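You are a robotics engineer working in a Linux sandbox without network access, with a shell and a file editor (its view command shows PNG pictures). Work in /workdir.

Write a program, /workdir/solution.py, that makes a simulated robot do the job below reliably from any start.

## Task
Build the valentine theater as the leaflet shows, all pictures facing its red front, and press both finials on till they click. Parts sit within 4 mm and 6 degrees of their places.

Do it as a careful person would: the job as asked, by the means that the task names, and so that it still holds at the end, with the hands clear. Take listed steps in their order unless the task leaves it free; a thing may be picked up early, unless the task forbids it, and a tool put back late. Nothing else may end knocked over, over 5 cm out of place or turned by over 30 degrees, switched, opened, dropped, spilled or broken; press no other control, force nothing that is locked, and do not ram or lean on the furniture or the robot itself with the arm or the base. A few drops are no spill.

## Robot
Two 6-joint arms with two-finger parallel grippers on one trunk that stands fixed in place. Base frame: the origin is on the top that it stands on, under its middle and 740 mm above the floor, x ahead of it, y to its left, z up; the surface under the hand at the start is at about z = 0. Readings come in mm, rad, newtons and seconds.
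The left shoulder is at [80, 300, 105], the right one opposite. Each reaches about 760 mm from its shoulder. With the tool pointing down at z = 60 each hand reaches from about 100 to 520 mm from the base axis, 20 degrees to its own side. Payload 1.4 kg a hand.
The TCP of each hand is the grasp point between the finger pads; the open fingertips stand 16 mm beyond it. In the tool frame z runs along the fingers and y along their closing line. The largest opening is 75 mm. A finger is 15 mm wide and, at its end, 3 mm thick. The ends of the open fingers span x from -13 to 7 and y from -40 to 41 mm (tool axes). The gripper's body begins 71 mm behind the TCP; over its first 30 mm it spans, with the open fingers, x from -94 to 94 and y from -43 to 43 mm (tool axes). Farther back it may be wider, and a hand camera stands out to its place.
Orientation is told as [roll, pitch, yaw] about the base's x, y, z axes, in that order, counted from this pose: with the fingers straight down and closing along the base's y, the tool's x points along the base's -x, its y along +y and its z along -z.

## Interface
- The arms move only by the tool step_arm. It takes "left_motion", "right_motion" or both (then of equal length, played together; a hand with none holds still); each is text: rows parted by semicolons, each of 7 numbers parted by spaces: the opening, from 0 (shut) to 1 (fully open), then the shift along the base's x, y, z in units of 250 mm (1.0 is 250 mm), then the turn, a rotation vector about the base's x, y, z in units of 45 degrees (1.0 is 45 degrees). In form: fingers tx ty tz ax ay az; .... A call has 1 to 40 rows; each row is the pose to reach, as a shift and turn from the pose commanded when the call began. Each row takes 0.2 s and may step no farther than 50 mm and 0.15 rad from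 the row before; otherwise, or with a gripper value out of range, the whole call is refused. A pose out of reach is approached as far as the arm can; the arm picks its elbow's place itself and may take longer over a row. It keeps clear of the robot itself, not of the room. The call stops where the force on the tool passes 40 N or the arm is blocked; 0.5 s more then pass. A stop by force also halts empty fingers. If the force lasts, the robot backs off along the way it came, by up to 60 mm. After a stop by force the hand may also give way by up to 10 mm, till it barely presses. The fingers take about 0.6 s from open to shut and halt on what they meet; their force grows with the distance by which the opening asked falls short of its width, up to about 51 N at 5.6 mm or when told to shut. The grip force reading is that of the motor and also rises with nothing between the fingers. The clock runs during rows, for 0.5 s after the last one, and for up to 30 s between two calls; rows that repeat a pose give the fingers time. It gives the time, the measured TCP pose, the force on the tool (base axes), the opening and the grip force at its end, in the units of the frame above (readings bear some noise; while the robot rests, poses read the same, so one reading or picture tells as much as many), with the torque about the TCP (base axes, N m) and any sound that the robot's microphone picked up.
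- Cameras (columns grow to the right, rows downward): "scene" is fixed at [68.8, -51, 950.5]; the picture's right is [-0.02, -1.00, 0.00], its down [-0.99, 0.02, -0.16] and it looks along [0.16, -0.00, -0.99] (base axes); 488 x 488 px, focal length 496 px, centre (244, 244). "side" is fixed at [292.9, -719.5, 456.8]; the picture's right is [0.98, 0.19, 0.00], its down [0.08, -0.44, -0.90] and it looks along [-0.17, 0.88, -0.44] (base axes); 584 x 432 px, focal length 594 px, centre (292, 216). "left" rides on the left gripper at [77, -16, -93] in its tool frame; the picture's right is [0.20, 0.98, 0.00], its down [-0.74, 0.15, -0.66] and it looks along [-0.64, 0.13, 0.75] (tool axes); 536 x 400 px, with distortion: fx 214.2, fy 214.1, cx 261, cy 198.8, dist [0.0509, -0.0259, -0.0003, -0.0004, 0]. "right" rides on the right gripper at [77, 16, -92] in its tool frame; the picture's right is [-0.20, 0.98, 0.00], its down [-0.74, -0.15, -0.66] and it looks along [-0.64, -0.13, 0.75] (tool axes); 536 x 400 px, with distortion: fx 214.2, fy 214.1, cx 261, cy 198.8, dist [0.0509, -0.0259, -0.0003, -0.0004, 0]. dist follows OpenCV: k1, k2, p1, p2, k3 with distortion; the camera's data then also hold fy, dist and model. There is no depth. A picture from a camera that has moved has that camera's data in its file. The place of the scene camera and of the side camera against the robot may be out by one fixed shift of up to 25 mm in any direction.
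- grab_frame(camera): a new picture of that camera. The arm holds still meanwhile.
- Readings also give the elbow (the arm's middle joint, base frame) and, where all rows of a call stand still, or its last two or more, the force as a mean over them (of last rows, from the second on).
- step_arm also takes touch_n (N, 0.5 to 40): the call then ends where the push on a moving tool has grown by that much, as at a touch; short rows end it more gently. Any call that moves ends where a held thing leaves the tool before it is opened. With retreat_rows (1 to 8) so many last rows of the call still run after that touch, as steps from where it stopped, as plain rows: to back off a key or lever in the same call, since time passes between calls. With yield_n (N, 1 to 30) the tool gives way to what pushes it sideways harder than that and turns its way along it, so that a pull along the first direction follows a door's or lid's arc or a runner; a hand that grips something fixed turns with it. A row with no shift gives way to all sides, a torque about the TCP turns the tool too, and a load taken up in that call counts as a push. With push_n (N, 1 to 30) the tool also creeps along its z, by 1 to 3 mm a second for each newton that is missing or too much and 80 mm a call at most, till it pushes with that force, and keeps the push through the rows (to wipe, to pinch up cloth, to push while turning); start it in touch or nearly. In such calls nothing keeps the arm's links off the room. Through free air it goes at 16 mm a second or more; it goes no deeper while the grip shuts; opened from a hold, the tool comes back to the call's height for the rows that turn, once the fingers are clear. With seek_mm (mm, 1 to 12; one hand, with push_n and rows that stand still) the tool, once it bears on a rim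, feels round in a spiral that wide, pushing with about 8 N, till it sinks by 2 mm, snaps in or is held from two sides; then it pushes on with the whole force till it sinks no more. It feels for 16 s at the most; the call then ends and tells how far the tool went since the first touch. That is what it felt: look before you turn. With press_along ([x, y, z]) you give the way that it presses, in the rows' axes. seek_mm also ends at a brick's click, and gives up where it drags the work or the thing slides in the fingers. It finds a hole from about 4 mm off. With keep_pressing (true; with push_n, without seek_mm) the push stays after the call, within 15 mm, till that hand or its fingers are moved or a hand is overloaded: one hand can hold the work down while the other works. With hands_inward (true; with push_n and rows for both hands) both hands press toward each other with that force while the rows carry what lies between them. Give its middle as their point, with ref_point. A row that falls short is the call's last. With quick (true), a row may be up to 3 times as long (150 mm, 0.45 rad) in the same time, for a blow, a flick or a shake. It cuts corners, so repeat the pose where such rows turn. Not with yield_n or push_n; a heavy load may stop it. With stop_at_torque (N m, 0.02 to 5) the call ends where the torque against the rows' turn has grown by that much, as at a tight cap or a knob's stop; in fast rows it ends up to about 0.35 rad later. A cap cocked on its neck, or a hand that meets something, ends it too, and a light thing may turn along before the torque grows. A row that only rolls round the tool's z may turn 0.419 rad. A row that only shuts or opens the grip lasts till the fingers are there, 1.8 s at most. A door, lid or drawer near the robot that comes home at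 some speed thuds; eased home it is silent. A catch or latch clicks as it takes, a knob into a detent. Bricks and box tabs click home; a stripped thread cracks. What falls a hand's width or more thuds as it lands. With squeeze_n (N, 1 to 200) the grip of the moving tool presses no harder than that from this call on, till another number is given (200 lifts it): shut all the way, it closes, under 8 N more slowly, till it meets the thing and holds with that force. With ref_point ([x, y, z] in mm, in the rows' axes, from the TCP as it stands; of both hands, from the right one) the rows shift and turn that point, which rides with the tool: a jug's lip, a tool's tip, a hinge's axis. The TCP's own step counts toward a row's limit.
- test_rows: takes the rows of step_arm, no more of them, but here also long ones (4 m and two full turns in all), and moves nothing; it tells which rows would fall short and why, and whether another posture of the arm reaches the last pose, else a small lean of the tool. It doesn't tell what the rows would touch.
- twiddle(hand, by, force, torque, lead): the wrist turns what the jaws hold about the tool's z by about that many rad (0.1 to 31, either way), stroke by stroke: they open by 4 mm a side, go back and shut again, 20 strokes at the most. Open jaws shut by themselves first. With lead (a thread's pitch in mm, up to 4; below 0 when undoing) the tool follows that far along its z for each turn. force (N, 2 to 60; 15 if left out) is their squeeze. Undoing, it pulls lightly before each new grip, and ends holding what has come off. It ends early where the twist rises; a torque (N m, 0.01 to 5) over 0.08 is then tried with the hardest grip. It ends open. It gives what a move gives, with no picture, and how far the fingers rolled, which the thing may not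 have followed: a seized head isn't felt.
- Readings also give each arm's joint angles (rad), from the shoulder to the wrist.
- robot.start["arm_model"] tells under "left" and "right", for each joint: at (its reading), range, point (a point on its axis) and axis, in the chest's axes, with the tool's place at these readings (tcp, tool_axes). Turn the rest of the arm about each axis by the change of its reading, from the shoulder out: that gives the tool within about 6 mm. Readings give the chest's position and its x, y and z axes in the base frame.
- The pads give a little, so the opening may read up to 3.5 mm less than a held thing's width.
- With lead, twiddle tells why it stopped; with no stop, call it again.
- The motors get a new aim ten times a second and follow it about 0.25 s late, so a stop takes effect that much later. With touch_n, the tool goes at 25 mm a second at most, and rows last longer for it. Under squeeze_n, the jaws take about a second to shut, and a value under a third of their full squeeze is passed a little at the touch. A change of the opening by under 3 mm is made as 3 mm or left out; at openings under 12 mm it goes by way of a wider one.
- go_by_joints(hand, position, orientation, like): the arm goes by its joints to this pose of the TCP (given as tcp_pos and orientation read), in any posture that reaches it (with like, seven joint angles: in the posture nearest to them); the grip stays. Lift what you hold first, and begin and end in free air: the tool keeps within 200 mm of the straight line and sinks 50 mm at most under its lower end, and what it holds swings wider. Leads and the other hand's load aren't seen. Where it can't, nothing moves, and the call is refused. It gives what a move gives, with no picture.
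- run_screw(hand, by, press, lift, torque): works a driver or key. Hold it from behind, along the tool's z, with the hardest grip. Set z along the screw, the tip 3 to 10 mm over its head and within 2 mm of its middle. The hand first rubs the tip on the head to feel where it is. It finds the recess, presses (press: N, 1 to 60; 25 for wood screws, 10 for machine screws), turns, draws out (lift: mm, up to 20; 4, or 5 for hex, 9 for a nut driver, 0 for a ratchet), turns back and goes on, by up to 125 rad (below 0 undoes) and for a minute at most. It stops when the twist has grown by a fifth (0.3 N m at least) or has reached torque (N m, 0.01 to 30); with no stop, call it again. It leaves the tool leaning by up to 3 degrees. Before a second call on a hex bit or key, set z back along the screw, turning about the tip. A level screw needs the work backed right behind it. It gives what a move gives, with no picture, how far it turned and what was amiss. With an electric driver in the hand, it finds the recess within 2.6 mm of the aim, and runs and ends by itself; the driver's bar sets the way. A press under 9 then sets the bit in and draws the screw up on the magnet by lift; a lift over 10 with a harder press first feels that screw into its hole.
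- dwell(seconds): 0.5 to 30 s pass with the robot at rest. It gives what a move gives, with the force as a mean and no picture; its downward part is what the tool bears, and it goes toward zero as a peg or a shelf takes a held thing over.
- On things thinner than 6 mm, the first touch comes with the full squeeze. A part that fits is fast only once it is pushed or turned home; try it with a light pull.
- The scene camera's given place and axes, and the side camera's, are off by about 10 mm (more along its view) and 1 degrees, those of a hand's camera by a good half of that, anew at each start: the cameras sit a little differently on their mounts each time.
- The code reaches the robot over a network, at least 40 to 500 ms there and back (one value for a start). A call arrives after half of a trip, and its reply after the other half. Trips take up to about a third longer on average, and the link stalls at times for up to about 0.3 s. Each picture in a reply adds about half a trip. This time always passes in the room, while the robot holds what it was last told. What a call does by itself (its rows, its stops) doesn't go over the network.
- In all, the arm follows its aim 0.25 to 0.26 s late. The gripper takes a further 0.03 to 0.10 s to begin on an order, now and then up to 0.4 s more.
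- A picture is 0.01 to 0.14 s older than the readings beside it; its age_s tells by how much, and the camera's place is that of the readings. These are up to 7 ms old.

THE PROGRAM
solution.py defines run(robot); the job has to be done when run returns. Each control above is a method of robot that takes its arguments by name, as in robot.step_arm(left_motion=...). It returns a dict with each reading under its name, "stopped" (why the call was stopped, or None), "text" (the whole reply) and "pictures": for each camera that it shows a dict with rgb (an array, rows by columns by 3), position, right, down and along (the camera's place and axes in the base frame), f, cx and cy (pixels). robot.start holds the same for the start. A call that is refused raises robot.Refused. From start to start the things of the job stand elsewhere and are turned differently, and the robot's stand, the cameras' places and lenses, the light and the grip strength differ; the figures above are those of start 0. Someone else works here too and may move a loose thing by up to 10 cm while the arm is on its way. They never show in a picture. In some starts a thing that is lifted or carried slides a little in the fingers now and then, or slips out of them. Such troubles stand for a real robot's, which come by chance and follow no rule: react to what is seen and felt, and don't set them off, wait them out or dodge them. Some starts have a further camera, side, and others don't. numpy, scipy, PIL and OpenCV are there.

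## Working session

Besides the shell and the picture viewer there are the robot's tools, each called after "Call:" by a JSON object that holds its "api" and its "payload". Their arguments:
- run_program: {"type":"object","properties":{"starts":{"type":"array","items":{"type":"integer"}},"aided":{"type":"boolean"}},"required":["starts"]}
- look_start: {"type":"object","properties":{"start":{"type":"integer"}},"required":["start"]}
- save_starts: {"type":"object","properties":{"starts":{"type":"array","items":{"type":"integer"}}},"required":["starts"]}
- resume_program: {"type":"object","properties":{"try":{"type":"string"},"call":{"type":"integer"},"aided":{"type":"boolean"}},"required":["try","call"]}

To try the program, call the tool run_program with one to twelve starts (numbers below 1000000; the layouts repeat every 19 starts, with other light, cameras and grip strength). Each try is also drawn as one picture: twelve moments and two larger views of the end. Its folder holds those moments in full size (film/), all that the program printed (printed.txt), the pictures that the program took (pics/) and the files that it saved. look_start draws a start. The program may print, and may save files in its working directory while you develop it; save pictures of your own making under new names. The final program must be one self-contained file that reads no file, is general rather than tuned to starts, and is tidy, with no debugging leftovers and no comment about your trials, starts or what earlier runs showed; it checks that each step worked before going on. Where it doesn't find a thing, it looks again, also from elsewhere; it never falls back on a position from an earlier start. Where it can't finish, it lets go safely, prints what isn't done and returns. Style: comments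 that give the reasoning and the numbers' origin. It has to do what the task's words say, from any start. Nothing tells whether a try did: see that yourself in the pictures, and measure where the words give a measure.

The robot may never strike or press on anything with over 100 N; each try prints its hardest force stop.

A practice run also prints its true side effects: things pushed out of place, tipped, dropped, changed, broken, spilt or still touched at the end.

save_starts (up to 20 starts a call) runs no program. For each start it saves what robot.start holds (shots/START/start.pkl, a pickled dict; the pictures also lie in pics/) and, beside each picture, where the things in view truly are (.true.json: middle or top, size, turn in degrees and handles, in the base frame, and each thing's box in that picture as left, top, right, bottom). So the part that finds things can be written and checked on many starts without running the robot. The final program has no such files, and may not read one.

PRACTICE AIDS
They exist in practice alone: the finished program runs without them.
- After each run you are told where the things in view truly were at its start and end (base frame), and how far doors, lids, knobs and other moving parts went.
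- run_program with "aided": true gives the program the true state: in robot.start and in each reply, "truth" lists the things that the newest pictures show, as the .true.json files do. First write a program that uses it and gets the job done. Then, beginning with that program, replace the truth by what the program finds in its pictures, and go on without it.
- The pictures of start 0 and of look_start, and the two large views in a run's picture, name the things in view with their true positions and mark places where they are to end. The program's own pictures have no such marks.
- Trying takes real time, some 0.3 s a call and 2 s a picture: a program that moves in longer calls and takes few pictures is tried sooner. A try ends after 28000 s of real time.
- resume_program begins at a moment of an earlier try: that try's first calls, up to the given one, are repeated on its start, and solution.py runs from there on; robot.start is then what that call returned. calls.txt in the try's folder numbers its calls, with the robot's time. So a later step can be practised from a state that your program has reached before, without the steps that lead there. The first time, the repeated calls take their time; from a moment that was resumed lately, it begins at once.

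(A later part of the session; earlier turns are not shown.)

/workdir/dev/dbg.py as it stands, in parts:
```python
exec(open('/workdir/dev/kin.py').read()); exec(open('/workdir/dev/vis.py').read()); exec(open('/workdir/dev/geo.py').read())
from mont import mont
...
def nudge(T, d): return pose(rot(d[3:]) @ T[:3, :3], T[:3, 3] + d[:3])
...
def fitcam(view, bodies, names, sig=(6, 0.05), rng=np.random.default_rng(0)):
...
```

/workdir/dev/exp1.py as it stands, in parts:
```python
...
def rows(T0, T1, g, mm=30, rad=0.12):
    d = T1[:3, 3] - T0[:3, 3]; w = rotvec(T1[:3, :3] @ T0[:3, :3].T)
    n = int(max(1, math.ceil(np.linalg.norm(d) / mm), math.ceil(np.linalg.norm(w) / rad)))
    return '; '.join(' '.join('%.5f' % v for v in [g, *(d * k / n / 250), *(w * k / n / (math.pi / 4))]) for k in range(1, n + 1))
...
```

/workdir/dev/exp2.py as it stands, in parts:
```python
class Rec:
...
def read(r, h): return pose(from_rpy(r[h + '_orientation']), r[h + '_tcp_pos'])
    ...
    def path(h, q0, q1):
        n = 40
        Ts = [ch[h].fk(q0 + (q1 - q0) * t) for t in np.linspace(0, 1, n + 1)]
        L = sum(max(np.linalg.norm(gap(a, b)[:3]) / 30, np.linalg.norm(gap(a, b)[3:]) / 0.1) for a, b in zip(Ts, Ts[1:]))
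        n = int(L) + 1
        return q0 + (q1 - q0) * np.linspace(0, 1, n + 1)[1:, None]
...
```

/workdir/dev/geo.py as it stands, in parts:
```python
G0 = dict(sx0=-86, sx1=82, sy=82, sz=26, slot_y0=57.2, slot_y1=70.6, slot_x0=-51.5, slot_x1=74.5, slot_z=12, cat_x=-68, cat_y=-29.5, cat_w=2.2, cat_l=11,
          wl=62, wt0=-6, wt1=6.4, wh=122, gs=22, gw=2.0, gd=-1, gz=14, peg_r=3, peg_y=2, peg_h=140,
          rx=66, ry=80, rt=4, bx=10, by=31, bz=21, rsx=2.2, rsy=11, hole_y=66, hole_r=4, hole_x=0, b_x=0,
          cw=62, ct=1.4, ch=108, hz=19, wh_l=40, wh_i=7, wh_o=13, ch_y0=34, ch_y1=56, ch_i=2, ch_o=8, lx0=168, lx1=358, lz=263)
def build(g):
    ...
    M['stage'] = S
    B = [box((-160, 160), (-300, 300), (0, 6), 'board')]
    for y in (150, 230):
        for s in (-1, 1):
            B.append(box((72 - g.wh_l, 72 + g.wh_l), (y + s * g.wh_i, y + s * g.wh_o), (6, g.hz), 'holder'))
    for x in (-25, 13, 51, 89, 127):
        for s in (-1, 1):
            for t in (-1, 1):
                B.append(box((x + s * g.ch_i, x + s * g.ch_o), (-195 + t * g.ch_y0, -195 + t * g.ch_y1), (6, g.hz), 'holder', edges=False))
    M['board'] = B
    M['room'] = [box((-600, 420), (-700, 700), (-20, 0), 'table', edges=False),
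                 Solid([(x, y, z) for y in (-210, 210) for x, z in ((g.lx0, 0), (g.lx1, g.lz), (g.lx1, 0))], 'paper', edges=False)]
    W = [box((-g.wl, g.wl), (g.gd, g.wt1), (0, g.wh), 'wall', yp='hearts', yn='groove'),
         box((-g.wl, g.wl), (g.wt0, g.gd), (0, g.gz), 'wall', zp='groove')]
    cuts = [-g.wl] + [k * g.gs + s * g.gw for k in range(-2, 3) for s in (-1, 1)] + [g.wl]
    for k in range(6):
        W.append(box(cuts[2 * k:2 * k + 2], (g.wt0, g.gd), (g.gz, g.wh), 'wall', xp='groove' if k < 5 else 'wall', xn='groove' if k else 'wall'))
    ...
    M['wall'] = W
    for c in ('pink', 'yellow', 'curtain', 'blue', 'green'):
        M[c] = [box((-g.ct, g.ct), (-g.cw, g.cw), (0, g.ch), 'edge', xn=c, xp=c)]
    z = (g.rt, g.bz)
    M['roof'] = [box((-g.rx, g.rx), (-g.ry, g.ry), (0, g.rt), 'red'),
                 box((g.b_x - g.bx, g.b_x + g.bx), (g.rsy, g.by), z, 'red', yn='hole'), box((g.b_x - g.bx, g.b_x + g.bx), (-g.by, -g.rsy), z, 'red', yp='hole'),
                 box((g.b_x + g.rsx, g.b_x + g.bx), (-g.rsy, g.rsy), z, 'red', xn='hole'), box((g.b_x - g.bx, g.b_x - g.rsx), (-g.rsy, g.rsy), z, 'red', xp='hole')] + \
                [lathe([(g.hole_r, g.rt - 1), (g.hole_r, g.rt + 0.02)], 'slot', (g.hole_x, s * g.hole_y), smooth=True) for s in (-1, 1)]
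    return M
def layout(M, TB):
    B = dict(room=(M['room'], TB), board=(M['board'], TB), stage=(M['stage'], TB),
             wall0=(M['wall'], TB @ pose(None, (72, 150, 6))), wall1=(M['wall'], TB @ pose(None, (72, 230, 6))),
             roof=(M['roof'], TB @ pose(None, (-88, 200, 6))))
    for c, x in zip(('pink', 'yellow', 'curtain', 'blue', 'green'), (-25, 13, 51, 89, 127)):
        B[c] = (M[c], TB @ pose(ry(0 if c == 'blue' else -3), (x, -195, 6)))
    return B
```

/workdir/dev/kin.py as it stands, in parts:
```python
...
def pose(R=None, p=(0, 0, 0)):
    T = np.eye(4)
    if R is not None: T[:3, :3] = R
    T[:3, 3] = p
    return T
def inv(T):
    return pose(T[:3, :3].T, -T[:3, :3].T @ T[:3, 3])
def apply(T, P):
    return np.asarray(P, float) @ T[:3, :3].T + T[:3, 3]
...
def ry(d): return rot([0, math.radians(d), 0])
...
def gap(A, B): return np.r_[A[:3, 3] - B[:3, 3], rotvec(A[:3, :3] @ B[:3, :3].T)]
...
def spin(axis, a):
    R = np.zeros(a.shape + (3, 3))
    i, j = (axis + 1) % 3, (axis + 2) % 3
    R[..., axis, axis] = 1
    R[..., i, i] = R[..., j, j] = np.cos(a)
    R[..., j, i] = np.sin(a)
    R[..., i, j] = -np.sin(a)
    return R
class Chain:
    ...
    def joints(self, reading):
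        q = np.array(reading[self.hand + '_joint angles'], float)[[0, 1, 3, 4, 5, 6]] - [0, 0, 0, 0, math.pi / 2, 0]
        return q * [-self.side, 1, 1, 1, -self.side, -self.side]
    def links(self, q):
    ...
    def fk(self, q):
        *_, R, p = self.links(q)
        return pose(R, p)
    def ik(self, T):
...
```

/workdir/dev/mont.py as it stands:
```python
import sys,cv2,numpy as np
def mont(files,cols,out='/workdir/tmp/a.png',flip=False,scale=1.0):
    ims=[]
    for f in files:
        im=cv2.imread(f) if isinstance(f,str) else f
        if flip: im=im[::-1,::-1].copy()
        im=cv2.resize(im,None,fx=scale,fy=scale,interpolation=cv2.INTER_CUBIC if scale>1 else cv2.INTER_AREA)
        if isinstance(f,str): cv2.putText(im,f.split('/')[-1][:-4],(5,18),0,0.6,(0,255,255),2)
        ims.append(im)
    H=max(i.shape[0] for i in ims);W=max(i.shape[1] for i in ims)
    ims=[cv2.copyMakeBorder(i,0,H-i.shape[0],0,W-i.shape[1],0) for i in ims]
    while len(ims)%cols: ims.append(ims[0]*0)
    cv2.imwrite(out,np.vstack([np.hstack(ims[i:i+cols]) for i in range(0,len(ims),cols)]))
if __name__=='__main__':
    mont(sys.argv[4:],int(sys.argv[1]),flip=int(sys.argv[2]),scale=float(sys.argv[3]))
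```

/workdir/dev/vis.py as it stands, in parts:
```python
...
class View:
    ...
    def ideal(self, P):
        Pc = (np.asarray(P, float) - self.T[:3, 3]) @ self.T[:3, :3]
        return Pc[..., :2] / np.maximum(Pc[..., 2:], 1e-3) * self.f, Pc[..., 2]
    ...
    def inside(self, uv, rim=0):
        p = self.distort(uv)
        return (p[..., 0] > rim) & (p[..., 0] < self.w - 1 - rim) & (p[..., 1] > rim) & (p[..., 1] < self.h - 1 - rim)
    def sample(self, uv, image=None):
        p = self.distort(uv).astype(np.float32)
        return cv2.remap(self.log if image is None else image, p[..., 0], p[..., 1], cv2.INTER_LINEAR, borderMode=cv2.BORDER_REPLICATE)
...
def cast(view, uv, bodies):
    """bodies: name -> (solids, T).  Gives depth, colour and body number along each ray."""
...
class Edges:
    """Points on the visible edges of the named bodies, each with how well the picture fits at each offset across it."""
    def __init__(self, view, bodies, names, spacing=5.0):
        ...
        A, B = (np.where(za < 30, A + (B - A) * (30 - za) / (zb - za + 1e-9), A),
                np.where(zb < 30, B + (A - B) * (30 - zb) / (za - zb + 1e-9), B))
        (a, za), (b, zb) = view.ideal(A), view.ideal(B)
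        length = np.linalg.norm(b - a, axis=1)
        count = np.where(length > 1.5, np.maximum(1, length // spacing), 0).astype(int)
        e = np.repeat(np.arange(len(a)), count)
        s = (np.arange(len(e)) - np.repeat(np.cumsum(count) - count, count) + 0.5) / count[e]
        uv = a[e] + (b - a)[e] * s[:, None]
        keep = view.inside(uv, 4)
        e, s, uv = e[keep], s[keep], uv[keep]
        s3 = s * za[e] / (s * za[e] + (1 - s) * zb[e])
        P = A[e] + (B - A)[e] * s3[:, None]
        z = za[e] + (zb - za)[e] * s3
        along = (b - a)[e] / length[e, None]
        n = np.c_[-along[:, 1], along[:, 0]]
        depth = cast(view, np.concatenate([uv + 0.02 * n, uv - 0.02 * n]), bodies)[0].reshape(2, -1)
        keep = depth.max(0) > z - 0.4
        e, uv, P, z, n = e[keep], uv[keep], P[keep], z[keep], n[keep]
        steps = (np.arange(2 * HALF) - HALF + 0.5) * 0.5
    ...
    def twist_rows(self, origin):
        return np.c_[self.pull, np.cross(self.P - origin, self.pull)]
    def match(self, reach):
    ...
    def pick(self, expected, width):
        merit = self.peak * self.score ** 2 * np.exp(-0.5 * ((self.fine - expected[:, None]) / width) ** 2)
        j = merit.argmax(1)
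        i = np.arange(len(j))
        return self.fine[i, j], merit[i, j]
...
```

View /workdir/tmp/a.png

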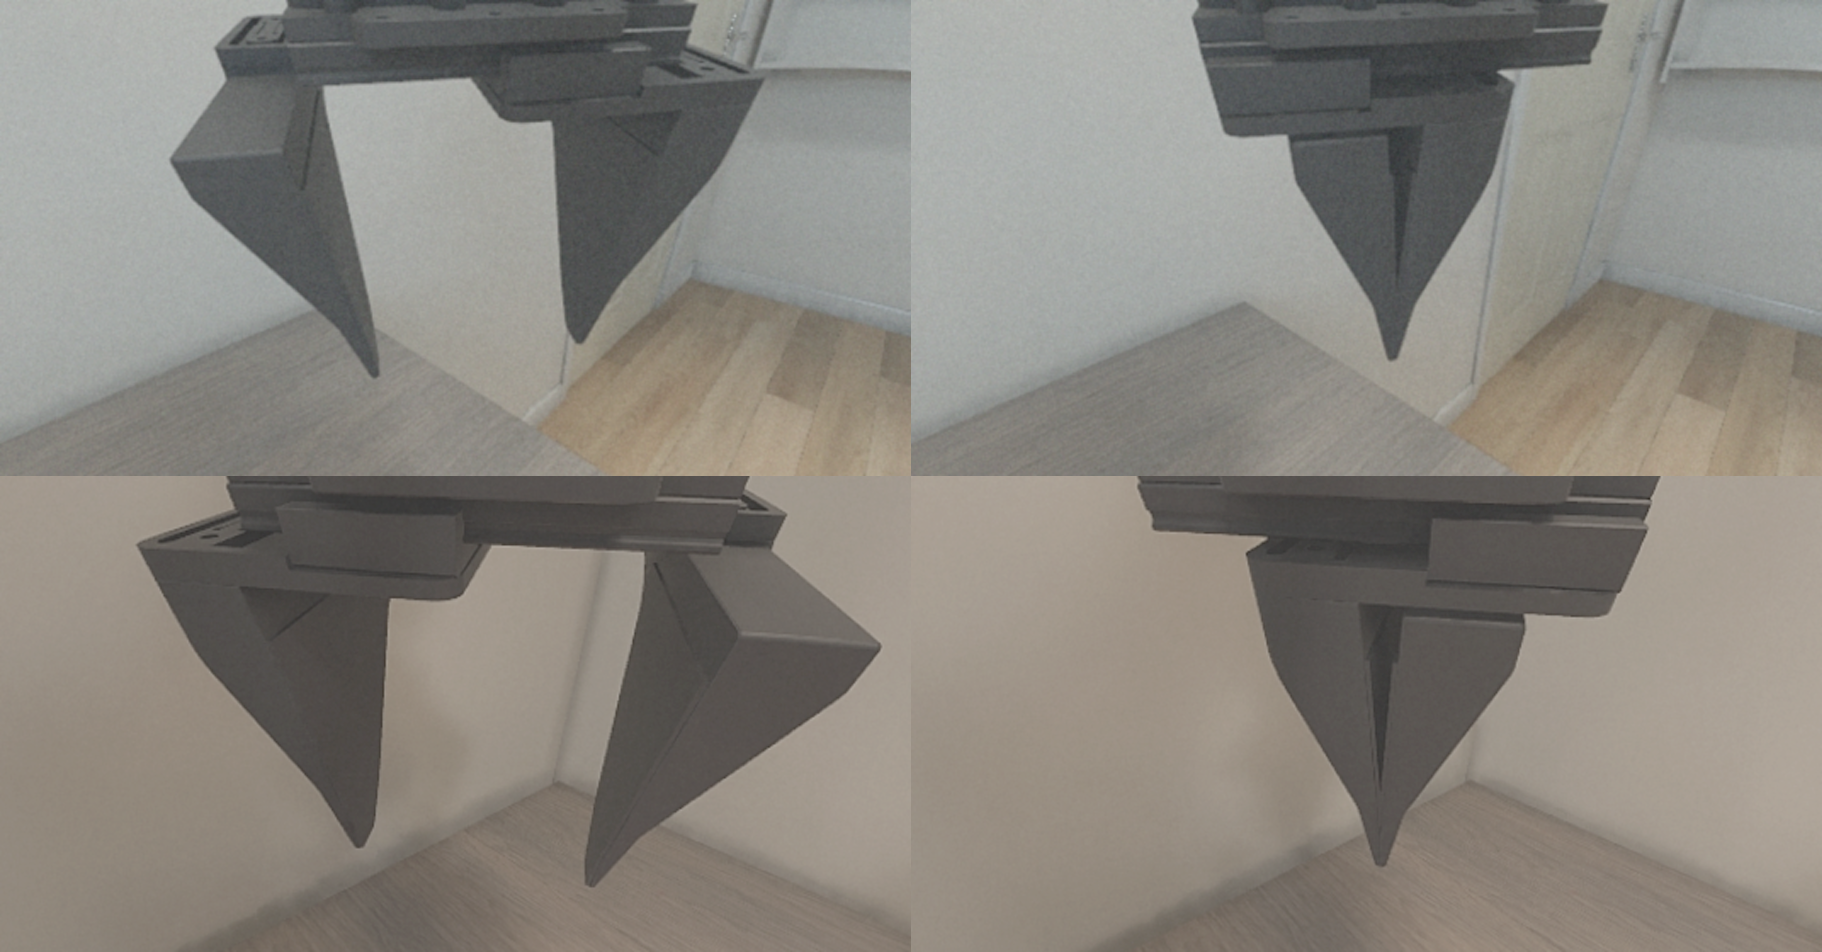

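View /workdir/tmp/b.png

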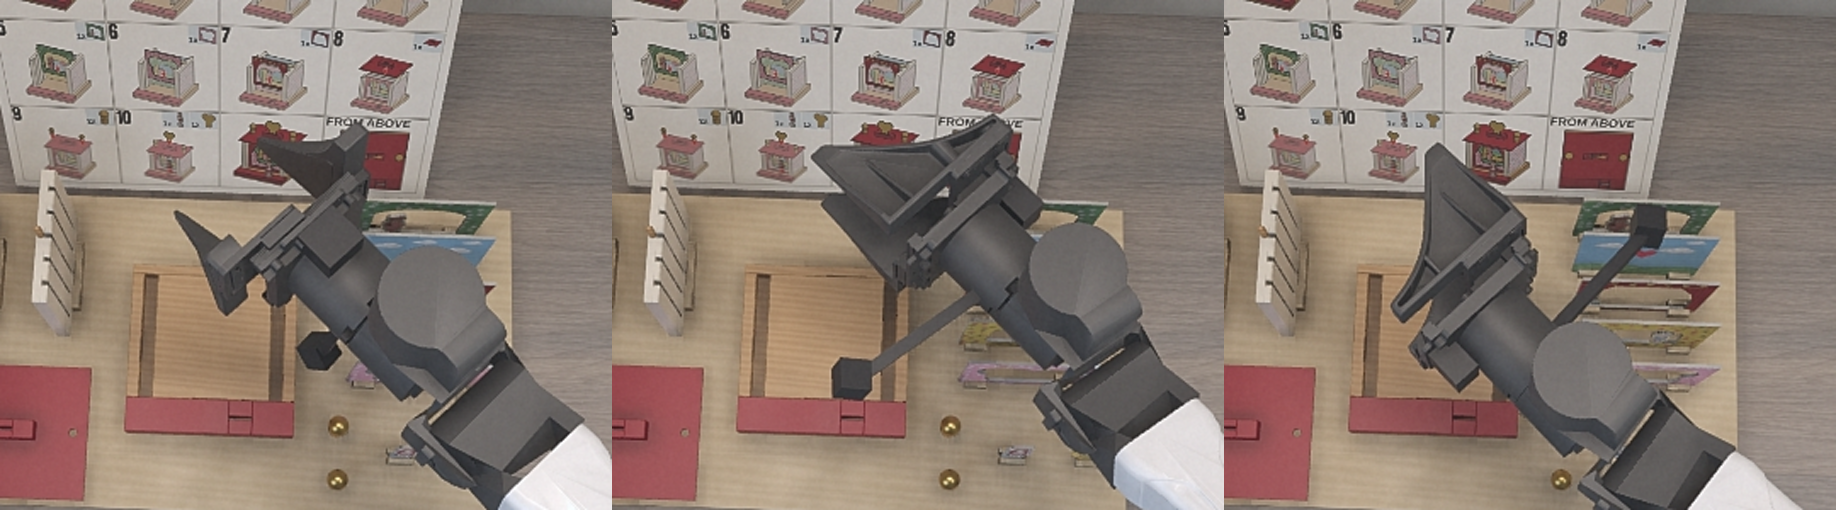

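```bash
cd /workdir/dev && sed -i '/^def nudge/d' dbg.py && cat > t2.py <<'EOF'
from dbg import *
import json
M=build(G0); out=[]
for s in (12,13,3):
    L=pickle.load(open(f'../runs/004_start{s}/log.pkl','rb'))
    tr={t['name']:t for t in L[0][2]['truth']}
    TB=pose(None,tr['theater board']['centre'][:2]+[0]); B=layout(M,TB)
    names=[n for n in B if n!='room']
    for h in ('left','right'):
        items=[(i,r['pictures'][h],L[i-1][2]) for i,(n,k,r) in enumerate(L) if i>35 and n=='grab_frame' and h in r['pictures']]
        masks={}
        for op in (0,1):
            g=np.array([cv2.GaussianBlur(p['rgb'].max(2),(0,0),1) for i,p,r in items if (r[h+'_gripper_width']>40)==op])
            hi=np.percentile(g,80,axis=0); m=(hi<np.percentile(hi[330:,230:300],90)*1.25); m[:150]=0
            masks[op]=cv2.dilate(cv2.morphologyEx(m.astype(np.uint8),cv2.MORPH_CLOSE,np.ones((9,9))),np.ones((11,11)))
        off=None
        for i,p,r in items:
            v=View(p); v.mask=masks[int(r[h+'_gripper_width']>40)]
            E,C=fitcam(v,B,names)
            if E is None: continue
            d,m=E.pick(np.zeros(len(E.uv)),1)
            out.append(dict(s=s,h=h,i=i,pic=p,mask=v.mask,T=v.T,TB=TB,r={k:x for k,x in r.items() if k.startswith(h)},q=m.mean(),n=len(m)))
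        print(s,h,' '.join('%.2f'%o['q'] for o in out[-32:]))
pickle.dump(out,open('views.pkl','wb'))
EOF
python3 - <<'EOF'
s=open('/workdir/dev/vis.py').read()
s=s.replace("""        keep = view.inside(uv, 4)
""","""        keep = view.inside(uv, 4)
        if getattr(view, 'mask', None) is not None: keep &= view.sample(uv[None], view.mask)[0] == 0
""")
open('/workdir/dev/vis.py','w').write(s)
EOF
time python3 t2.py
```

```text
12 left 0.51 0.60 0.59 0.49 0.61 0.53 0.60 0.51 0.59 0.61 0.60 0.38 0.53 0.52 0.50 0.57 0.61 0.59 0.51 0.61 0.51 0.48 0.61 0.58 0.54 0.66 0.59 0.59 0.48 0.53 0.62 0.55
12 right 0.60 0.66 0.53 0.65 0.62 0.69 0.55 0.51 0.68 0.68 0.70 0.68 0.48 0.65 0.65 0.66 0.52 0.68 0.52 0.64 0.66 0.68 0.51 0.53 0.68 0.66 0.61 0.71 0.61 0.65 0.68 0.57
13 left 0.48 0.42 0.51 0.62 0.62 0.56 0.49 0.46 0.60 0.49 0.61 0.53 0.59 0.49 0.62 0.61 0.60 0.53 0.56 0.60 0.61 0.44 0.49 0.59 0.47 0.55 0.57 0.49 0.55 0.57 0.53 0.42
13 right 0.58 0.70 0.66 0.61 0.60 0.63 0.72 0.65 0.64 0.56 0.68 0.64 0.68 0.70 0.66 0.68 0.65 0.70 0.70 0.66 0.66 0.67 0.70 0.52 0.56 0.67 0.57 0.53 0.67 0.70 0.64 0.51
3 left 0.51 0.60 0.57 0.45 0.58 0.46 0.63 0.52 0.63 0.49 0.59 0.59 0.58 0.40 0.54 0.57 0.49 0.61 0.52 0.57 0.56 0.57 0.49 0.38 0.64 0.57 0.60 0.63 0.61 0.65 0.54 0.58
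3 right 0.59 0.67 0.67 0.63 0.60 0.63 0.55 0.52 0.71 0.69 0.70 0.60 0.56 0.69 0.59 0.62 0.66 0.64 0.72 0.45 0.52 0.69 0.54 0.66 0.64 0.58 0.61 0.68 0.72 0.62 0.60 0.64
real	1m26.826s
user	2m7.463s
sys	0m2.457s
```

```bash
cd /workdir/dev && python3 - <<'EOF'
s=open('geo.py').read()
s=s.replace("lx0=168,","c0=-25, c1=13, c2=51, c3=89, c4=127, t0=-3, t1=-3, t2=-3, t3=0, t4=-3, cy=-195, w_x=72, w_y0=150, w_y1=230, r_x=-88, r_y=200, lx0=168,")
s=s.replace("(6, g.hz), 'holder', edges=False))","(6, g.ch_z), 'holder'))").replace("ch_o=8,","ch_o=8, ch_z=16,")
s=s.replace("    return M\n","    M['g'] = g\n    return M\n")
s=s[:s.index('def layout')]+'''def layout(M, TB):
    g = M['g']
    B = dict(room=(M['room'], TB), board=(M['board'], TB), stage=(M['stage'], TB),
             wall0=(M['wall'], TB @ pose(None, (g.w_x, g.w_y0, 6))), wall1=(M['wall'], TB @ pose(None, (g.w_x, g.w_y1, 6))),
             roof=(M['roof'], TB @ pose(None, (g.r_x, g.r_y, 6))))
    for k, c in enumerate(('pink', 'yellow', 'curtain', 'blue', 'green')):
        B[c] = (M[c], TB @ pose(ry(getattr(g, 't%d' % k)), (getattr(g, 'c%d' % k), g.cy, 6)))
    return B
'''
open('geo.py','w').write(s)
EOF
cat > t3.py <<'EOF'
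import os; os.environ['OPENBLAS_NUM_THREADS']='1'
from dbg import *
from multiprocessing import Pool
V=pickle.load(open('views.pkl','rb'))
g=dict(G0)
if os.path.exists('g.pkl'): g.update(pickle.load(open('g.pkl','rb')))
keys=[k for k in g if k not in ('lx0','lx1','lz','w_y0')]
def table(g):
    B=layout(build(g),np.eye(4)); P=[];off={};n=0
    for b,(S,T) in enumerate(B.values()):
        for j,s in enumerate(S): off[b,j]=n; n+=len(s.pts); P.append(apply(T,s.pts))
    return np.concatenate(P),off
def one(a):
    k,T,reach,width=a; o=V[k]
    v=View(o['pic']); v.mask=o['mask']; v.T=T
    B=layout(M,o['TB']); E=Edges(v,B,[n for n in B if n!='room'],6); E.match(reach)
    o0=np.array([off[int(b),int(j)] for b,j in E.rows[:,6:8]]); ia=o0+E.rows[:,8].astype(int); ib=o0+E.rows[:,9].astype(int)
    lam=np.linalg.norm(E.P-E.rows[:,:3],axis=1)/np.linalg.norm(E.rows[:,3:6]-E.rows[:,:3],axis=1)
    Jg=np.einsum('knc,nc->nk',dP[:,ia]*(1-lam)[:,None]+dP[:,ib]*lam[:,None],E.pull)
    Jc=-E.twist_rows(v.T[:3,3]); d,m=E.pick(np.zeros(len(lam)),width)
    Hcc=(Jc.T*m)@Jc+np.diag([1e-2]*3+[100]*3); Hcg=(Jc.T*m)@Jg; bc=(Jc.T*m)@d; K=np.linalg.inv(Hcc)
    return (Jg.T*m)@Jg-Hcg.T@K@Hcg,(Jg.T*m)@d-Hcg.T@K@bc,K@bc,K@Hcg,m.mean(),np.sqrt((m*d*d).sum()/m.sum()),K
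for it,(reach,width) in enumerate([(6,3),(5,2),(4,1.5),(3,1.0),(3,1.0)]):
    M=build(g); P0,off=table(g)
    dP=np.array([(table({**g,k:g[k]+0.01})[0]-P0)/0.01 for k in keys])
    with Pool(2) as p: res=p.map(one,[(k,o['T'],reach,width) for k,o in enumerate(V)])
    H=sum(r[0] for r in res)+np.eye(len(keys))*3; dg=np.linalg.solve(H,sum(r[1] for r in res))
    for o,r in zip(V,res): o['T']=nudge(o['T'],r[2]-r[3]@dg); o['q']=r[4]; o['C']=r[6]
    for k,d in zip(keys,dg): g[k]+=d
    print(it,'q %.3f rms %.3f'%(np.mean([r[4] for r in res]),np.mean([r[5] for r in res])),flush=True)
sd=np.sqrt(np.diag(np.linalg.inv(H)))
print(', '.join('%s=%.2f%s'%(k,g[k],'(?)' if s>0.1 else '') for k,s in zip(keys,sd)))
pickle.dump(g,open('g.pkl','wb')); pickle.dump(V,open('views.pkl','wb'))
EOF
time python3 t3.py
```

```text
0 q 0.676 rms 0.800
1 q 0.692 rms 0.434
2 q 0.687 rms 0.359
3 q 0.669 rms 0.306
4 q 0.670 rms 0.303
sx0=-85.75, sx1=82.05(?), sy=81.93, sz=24.84, slot_y0=56.77, slot_y1=70.32, slot_x0=-51.87, slot_x1=72.07, slot_z=12.00(?), cat_x=-69.93, cat_y=-30.01, cat_w=1.69, cat_l=11.45, wl=61.91, wt0=-6.39, wt1=6.77, wh=122.18, gs=22.01, gw=1.62, gd=-0.85, gz=14.76(?), peg_r=3.44, peg_y=2.63, peg_h=139.92(?), rx=65.83, ry=80.25, rt=4.21, bx=8.90, by=29.98, bz=19.68, rsx=1.81, rsy=9.97(?), hole_y=66.30(?), hole_r=4.35(?), hole_x=-0.12(?), b_x=0.01, cw=61.88, ct=1.51, ch=107.85, hz=16.47, wh_l=35.18, wh_i=7.77, wh_o=15.60, ch_y0=33.82, ch_y1=56.01, ch_i=1.95, ch_o=8.04, ch_z=17.92, c0=-24.84, c1=13.17, c2=51.08, c3=89.58, c4=127.81(?), t0=-2.88, t1=-2.78, t2=-2.72, t3=-0.17, t4=-3.11, cy=-195.02, w_x=72.07, w_y1=230.08, r_x=-87.98, r_y=200.53
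real	0m27.866s
user	0m44.701s
sys	0m1.387s
```

```bash
cd /workdir/dev && cat > ortho.py <<'EOF'
from dbg import *
V=pickle.load(open('views.pkl','rb')); g=pickle.load(open('g.pkl','rb')); M=build(g)
def ortho(o0,ex,ey,ur,vr,sc=6,top=10,mincos=0.3,ignore=(),sel=None,grid=10):
    o0,ex,ey=map(np.array,(o0,ex,ey)); n=np.cross(ex,ey)
    u=np.arange(ur[0],ur[1],1/sc)+0.5/sc; w=np.arange(vr[1],vr[0],-1/sc)-0.5/sc
    P=o0+u[None,:,None]*ex+w[:,None,None]*ey; cand=[]
    for o in V:
        if sel and not sel(o): continue
        v=View(o['pic']); v.T=inv(o['TB'])@o['T']
        c=P[P.shape[0]//2,P.shape[1]//2]; d=v.T[:3,3]-c; cos=d@n/np.linalg.norm(d)
        if cos<mincos: continue
        Pk=P[::P.shape[0]//6,::P.shape[1]//6].reshape(-1,3); uv,z=v.ideal(Pk)
        B={k:b for k,b in layout(M,np.eye(4)).items() if k not in ignore}
        ok=v.inside(uv,2)&(z>20)&(v.sample(uv[None],o['mask'])[0]==0)&(cast(v,uv,B)[0]>z-12)
        if ok.mean()>0.9: cand.append((cos/z.mean(),v))
    cand.sort(key=lambda a:-a[0]); print(len(cand),[int(1/c[0]) for c in cand[:top]])
    im=np.mean([v.sample(v.ideal(P)[0],v.rgb.astype(np.float32)) for _,v in cand[:top]],0)
    im=np.uint8(np.clip(im*200/np.percentile(im,99),0,255))[:,:,::-1].copy()
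    for x in range(int(np.ceil(ur[0]/grid))*grid,int(ur[1]),grid):
        X=int((x-ur[0])*sc); cv2.line(im,(X,0),(X,8),(255,255,0)); cv2.putText(im,str(x),(X-10,20),0,0.4,(255,255,0))
    for y in range(int(np.ceil(vr[0]/grid))*grid,int(vr[1]),grid):
        Y=int((vr[1]-y)*sc); cv2.line(im,(0,Y),(8,Y),(255,255,0)); cv2.putText(im,str(y),(10,Y+4),0,0.4,(255,255,0))
    return im
if __name__=='__main__':
    ims=[ortho((0,0,26),(1,0,0),(0,1,0),(-95,-25),(-90,-10),top=5),
     ortho((0,0,24),(1,0,0),(0,1,0),(20,90),(-90,-10),top=5),
     ortho((0,-82,0),(1,0,0),(0,0,1),(-95,-15),(-20,50),top=4,mincos=0.2),
     ortho((72,150,128.2),(1,0,0),(0,1,0),(-10,70),(-20,20),top=3,ignore=('wall0',)),
     ortho((-100,0,0),(0,-1,0),(0,0,1),(165,235),(0,90),top=3,mincos=0.1,sc=5),
     ortho((-100,0,0),(0,-1,0),(0,0,1),(225,295),(0,90),top=3,mincos=0.1,sc=5),
     ortho((-88,200,26.5),(1,0,0),(0,1,0),(-35,35),(-40,40),top=4),
     ortho((72,152.6,0),(1,0,0),(0,0,1),(-35,35),(100,160),top=4,ignore=('wall0',))]
    mont(ims,4)
EOF
python3 ortho.py
```

```text
67 [194, 207, 215, 228, 229]
119 [171, 180, 182, 188, 192]
0 []
numpy/_core/fromnumeric.py:3860: RuntimeWarning: Mean of empty slice.
  return _methods._mean(a, axis=axis, dtype=dtype,
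numpy/_core/_methods.py:144: RuntimeWarning: invalid value encountered in scalar divide
  ret = ret.dtype.type(ret / rcount)
/workdir/dev/ortho.py:18: RuntimeWarning: invalid value encountered in cast
  im=np.uint8(np.clip(im*200/np.percentile(im,99),0,255))[:,:,::-1].copy()
Traceback (most recent call last):
  File "/workdir/dev/ortho.py", line 27, in <module>
    ortho((0,-82,0),(1,0,0),(0,0,1),(-95,-15),(-20,50),top=4,mincos=0.2),
    ~~~~~^^^^^^^^^^^^^^^^^^^^^^^^^^^^^^^^^^^^^^^^^^^^^^^^^^^^^^^^^^^^^^^
  File "/workdir/dev/ortho.py", line 18, in ortho
    im=np.uint8(np.clip(im*200/np.percentile(im,99),0,255))[:,:,::-1].copy()
       ~~~~~~~~~~~~~~~~~~~~~~~~~~~~~~~~~~~~~~~~~~~~~~~~~~~~^^^^^^^^^^
IndexError: invalid index to scalar variable.
```

View /workdir/tmp/a.png

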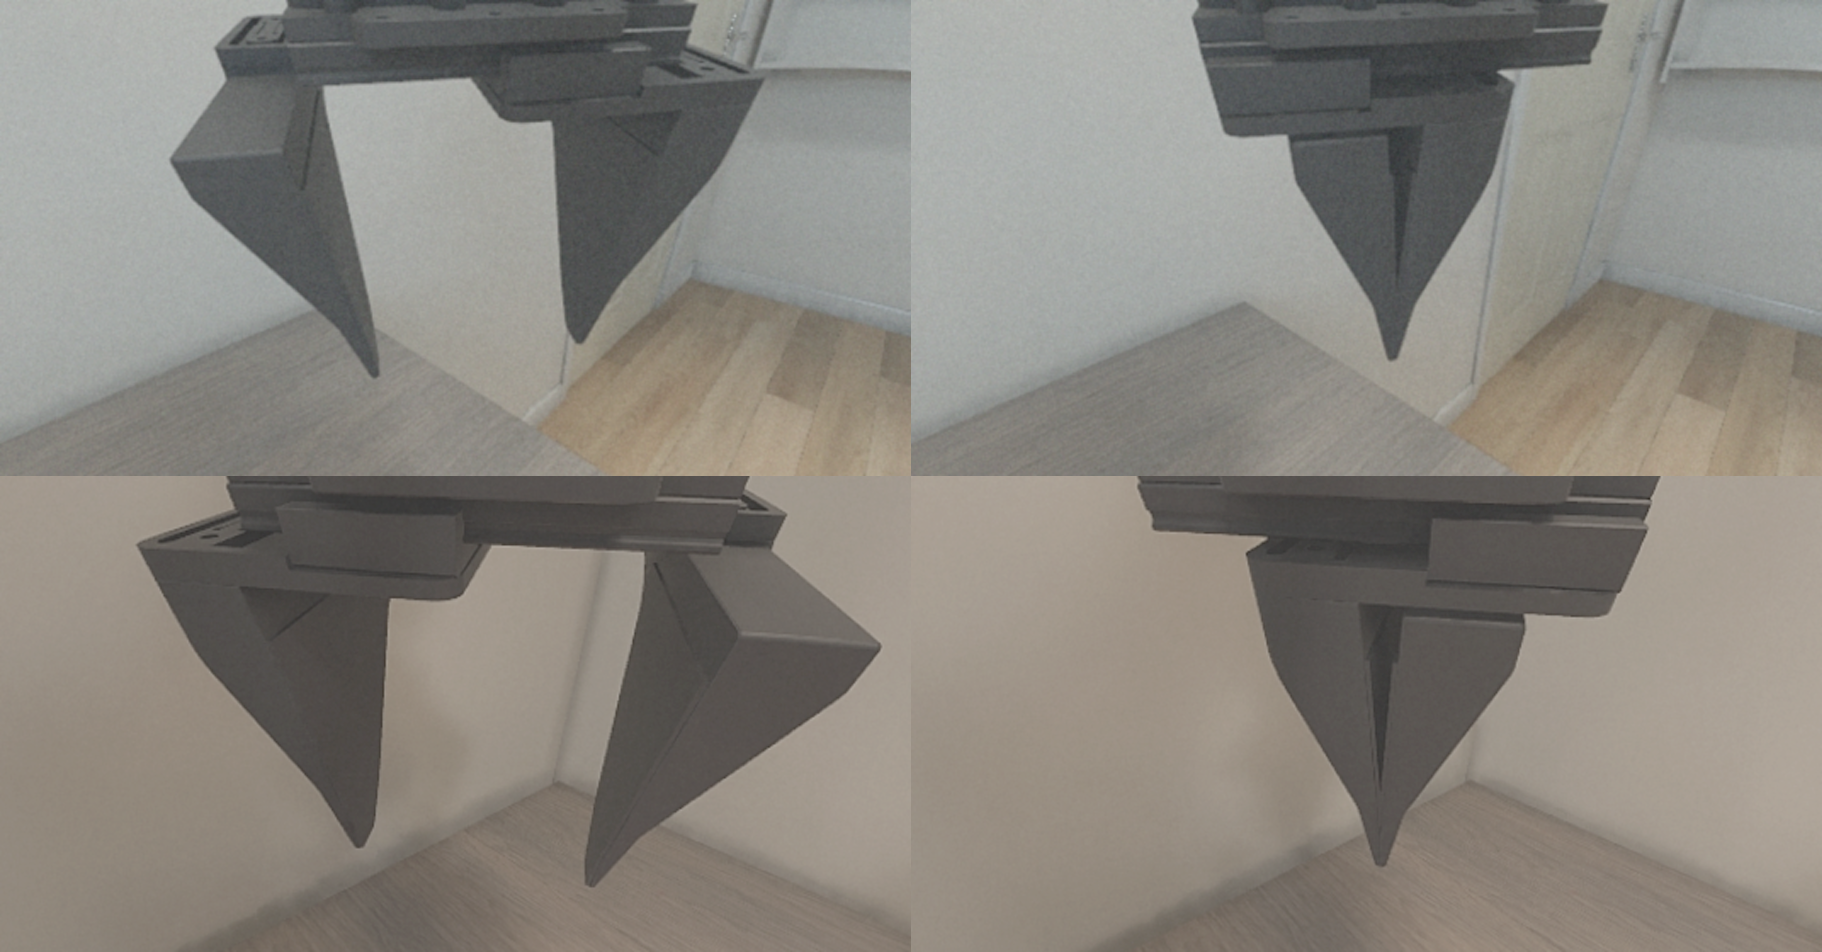

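```bash
cd /workdir/dev && sed -i 's/>z-12)/>z-occ)/; s/grid=10):/grid=10,occ=12):/; s/top=4,mincos=0.2)/top=3,mincos=0.3,occ=70)/; s/mincos=0.1,sc=5/mincos=0.1,sc=5,occ=100/; s/ok.mean()>0.9/ok.mean()>0.7/' ortho.py && python3 ortho.py
cat > t4.py <<'EOF'
from dbg import *
from scipy.optimize import least_squares
V=pickle.load(open('views.pkl','rb'))
def torques(c,q):
    sh,el,wr,ce,R4,R,p=c.links(q)
    ms=[(1.3,(sh+el)/2),(1.2,el+(wr-el)*0.55),(0.45,(wr+ce)/2),(0.4,ce+R[:,2]*15),(0.7,ce+R@[3,0,75])]
    Z=spin(2,np.array(q[0]))
    ax=[(Z[:,1],sh,0),(Z[:,1],el,1),(Z[:,1],wr,2),(R4[:,0],ce,3),(R[:,2],ce,4)]
    return np.array([0]+[sum(a@np.cross(x-o,[0,0,-9.81e-3*m]) for m,x in ms[k:]) for a,o,k in ax])
for s in (12,13,3):
  for h in ('left','right'):
    c=Chain(None,h); O=[o for o in V if o['s']==s and o['h']==h and o['q']>0.5]
    Q=np.array([c.joints(o['r']) for o in O]); TQ=np.array([torques(c,q) for q in Q])
    G=[View(o['pic']).given for o in O]
    m0=np.mean([inv(c.fk(q))@g for q,g in zip(Q,G)],0); U,_,W=np.linalg.svd(m0[:3,:3]); m0[:3,:3]=U@W
    Q=np.array([c.ik(g@inv(m0)) for g in G])
    def res(x,mode):
        m=nudge(m0,x[:6]*[1,1,1,.01,.01,.01]); r=[]
        for o,q,t in zip(O,Q,TQ):
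            dq=x[6:12]*.01
            if mode>=1: dq=dq+x[12:18]*.01*t
            if mode>=2: dq=dq+x[18:24]*.01*np.tanh(t/0.05)
            r.append(gap(o['T'],c.fk(q+dq)@m)*[1,1,1,200,200,200])
        return np.r_[np.ravel(r),x*0.03]
    for mode in (0,1,2):
        f=least_squares(res,np.zeros(24),args=(mode,),loss='soft_l1'); r=f.fun[:-24].reshape(-1,6)
        print(s,h,mode,'rms',r.std(0)*[1,1,1,.286,.286,.286],'mount',f.x[:6]*[1,1,1,.57,.57,.57],'off',f.x[6:12]*.57, *(('k',f.x[13:18]*.57) if mode else ()),*(('b',f.x[19:24]*.57) if mode>1 else ()))
print(TQ.min(0),TQ.max(0)); print(m0)
EOF
python3 t4.py
```

```text
88 [132, 134, 166, 185, 194]
143 [153, 159, 169, 171, 176]
15 [240, 263, 281]
9 [232, 518, 546]
14 [424, 425, 440]
12 [563, 564, 583]
42 [194, 199, 201, 238]
21 [186, 187, 224, 273]
12 left 0 rms [0.98 0.76 1.08 0.15 0.15 0.2 ] mount [-4.37  1.45  5.35 -0.29 -0.45  0.07] off [-0.28 -0.16  0.8  -0.76 -0.19  0.69]
12 left 1 rms [0.86 0.84 0.96 0.15 0.1  0.19] mount [-4.35  1.33  6.39 -0.29 -0.55  0.12] off [-0.26 -0.57  0.75 -0.72 -0.2   0.65] k [ 0.05 -0.01  0.34  0.78 -0.02]
12 left 2 rms [0.86 0.84 0.96 0.15 0.11 0.18] mount [-4.37  1.32  6.4  -0.29 -0.56  0.13] off [-0.25 -0.29  0.36 -0.35 -0.19  0.65] k [ 0.05 -0.01  0.33  0.18  0.01] b [-0.29  0.36 -0.37  0.12 -0.03]
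12 right 0 rms [0.72 1.58 1.72 0.17 0.12 0.17] mount [ 9.91  2.95  1.58 -0.07  0.07 -1.17] off [-0.23  1.18 -0.75  1.89  1.39 -0.02]
12 right 1 rms [0.7  1.47 1.38 0.2  0.11 0.19] mount [10.16  3.02  1.79 -0.09  0.15 -1.19] off [-0.23  1.36 -4.65  2.08  1.4  -0.01] k [-0.02  0.63 -0.26 -0.53 -4.09]
12 right 2 rms [0.7  1.46 1.37 0.2  0.12 0.19] mount [10.16  3.01  1.78 -0.08  0.16 -1.19] off [-0.23  0.68 -2.34  1.24  1.4  -0.01] k [-0.02  0.64 -0.27 -0.92 -0.04] b [ 0.68 -2.34  0.84  0.09 -0.49]
13 left 0 rms [1.24 0.69 1.18 0.2  0.17 0.23] mount [-7.65  3.31  2.95 -0.33 -0.64 -0.01] off [-0.16  0.06  0.66 -0.79  0.54  1.56]
13 left 1 rms [1.06 0.85 0.86 0.21 0.1  0.23] mount [-7.58  3.05  3.68 -0.35 -0.67  0.1 ] off [-0.1  -0.4   2.29 -0.99  0.58  1.5 ] k [ 0.05 -0.27  0.53  0.38  3.64]
13 left 2 rms [1.07 0.84 0.85 0.21 0.1  0.22] mount [-7.6   3.03  3.67 -0.34 -0.69  0.11] off [-0.1  -0.2   1.11 -1.02  0.56  1.49] k [ 0.05 -0.26  0.46 -0.15  0.03] b [-0.2   1.11  0.09  0.13  0.43]
13 right 0 rms [2.06 2.92 3.92 0.44 0.44 0.29] mount [-4.08  2.16  3.18  0.88 -0.3   0.84] off [ 1.37 -1.73  2.8  -3.88 -0.59  2.73]
13 right 1 rms [1.85 3.29 2.22 0.66 0.3  0.31] mount [-3.78  2.05  5.29  0.79 -0.55  0.95] off [ 1.45 -2.98  6.9  -3.75 -0.44  2.73] k [ 0.18 -0.77  1.11  1.85 27.7 ]
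13 right 2 rms [1.79 3.31 2.12 0.69 0.27 0.32] mount [-3.62  2.11  5.59  0.81 -0.57  0.96] off [ 1.46 -1.5   3.27 -3.62 -0.4   2.77] k [ 0.19 -0.73  1.04  0.35  0.17] b [-1.49  3.27  0.    0.32  3.63]
3 left 0 rms [0.87 0.43 0.9  0.2  0.15 0.22] mount [-8.49  2.54  9.47 -0.1  -0.33 -0.55] off [-0.22  0.13  0.45 -0.21 -0.42  0.47]
3 left 1 rms [0.75 0.38 0.96 0.18 0.11 0.21] mount [-8.17  2.49 10.46 -0.08 -0.36 -0.55] off [-0.22 -0.06 -0.57 -0.15 -0.45  0.46] k [0.03 0.13 0.32 0.32 2.45]
3 left 2 rms [0.76 0.4  0.94 0.17 0.11 0.21] mount [-8.15  2.47 10.38 -0.08 -0.35 -0.54] off [-0.21 -0.03 -0.3  -0.23 -0.45  0.46] k [ 0.03  0.14  0.23 -0.16  0.02] b [-0.03 -0.3   0.11  0.1   0.22]
3 right 0 rms [0.93 0.51 1.16 0.17 0.12 0.22] mount [-7.78 -1.62  8.61  0.67  0.12  0.34] off [ 0.32  0.17  0.64 -0.52  0.74 -0.09]
3 right 1 rms [0.86 0.49 1.06 0.16 0.12 0.21] mount [-7.58 -1.65  9.85  0.63  0.07  0.38] off [ 0.35 -0.14 -1.59 -0.22  0.78 -0.09] k [0.04 0.32 0.08 0.35 6.72]
3 right 2 rms [0.85 0.5  1.04 0.16 0.11 0.21] mount [-7.55 -1.64  9.84  0.62  0.07  0.38] off [ 0.35 -0.07 -0.82 -0.29  0.79 -0.09] k [ 0.04  0.33  0.02 -0.16  0.02] b [-0.07 -0.82  0.11  0.1   0.74]
[ 0.    1.95  5.32 -0.13 -0.35 -0.01] [ 0.   10.71  6.53  1.08  0.35  0.  ]
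[[ -0.2   -0.74  -0.64  78.19]
 [  0.98  -0.15  -0.13  16.01]
 [ -0.    -0.66   0.75 -93.29]
 [  0.     0.     0.     1.  ]]
```

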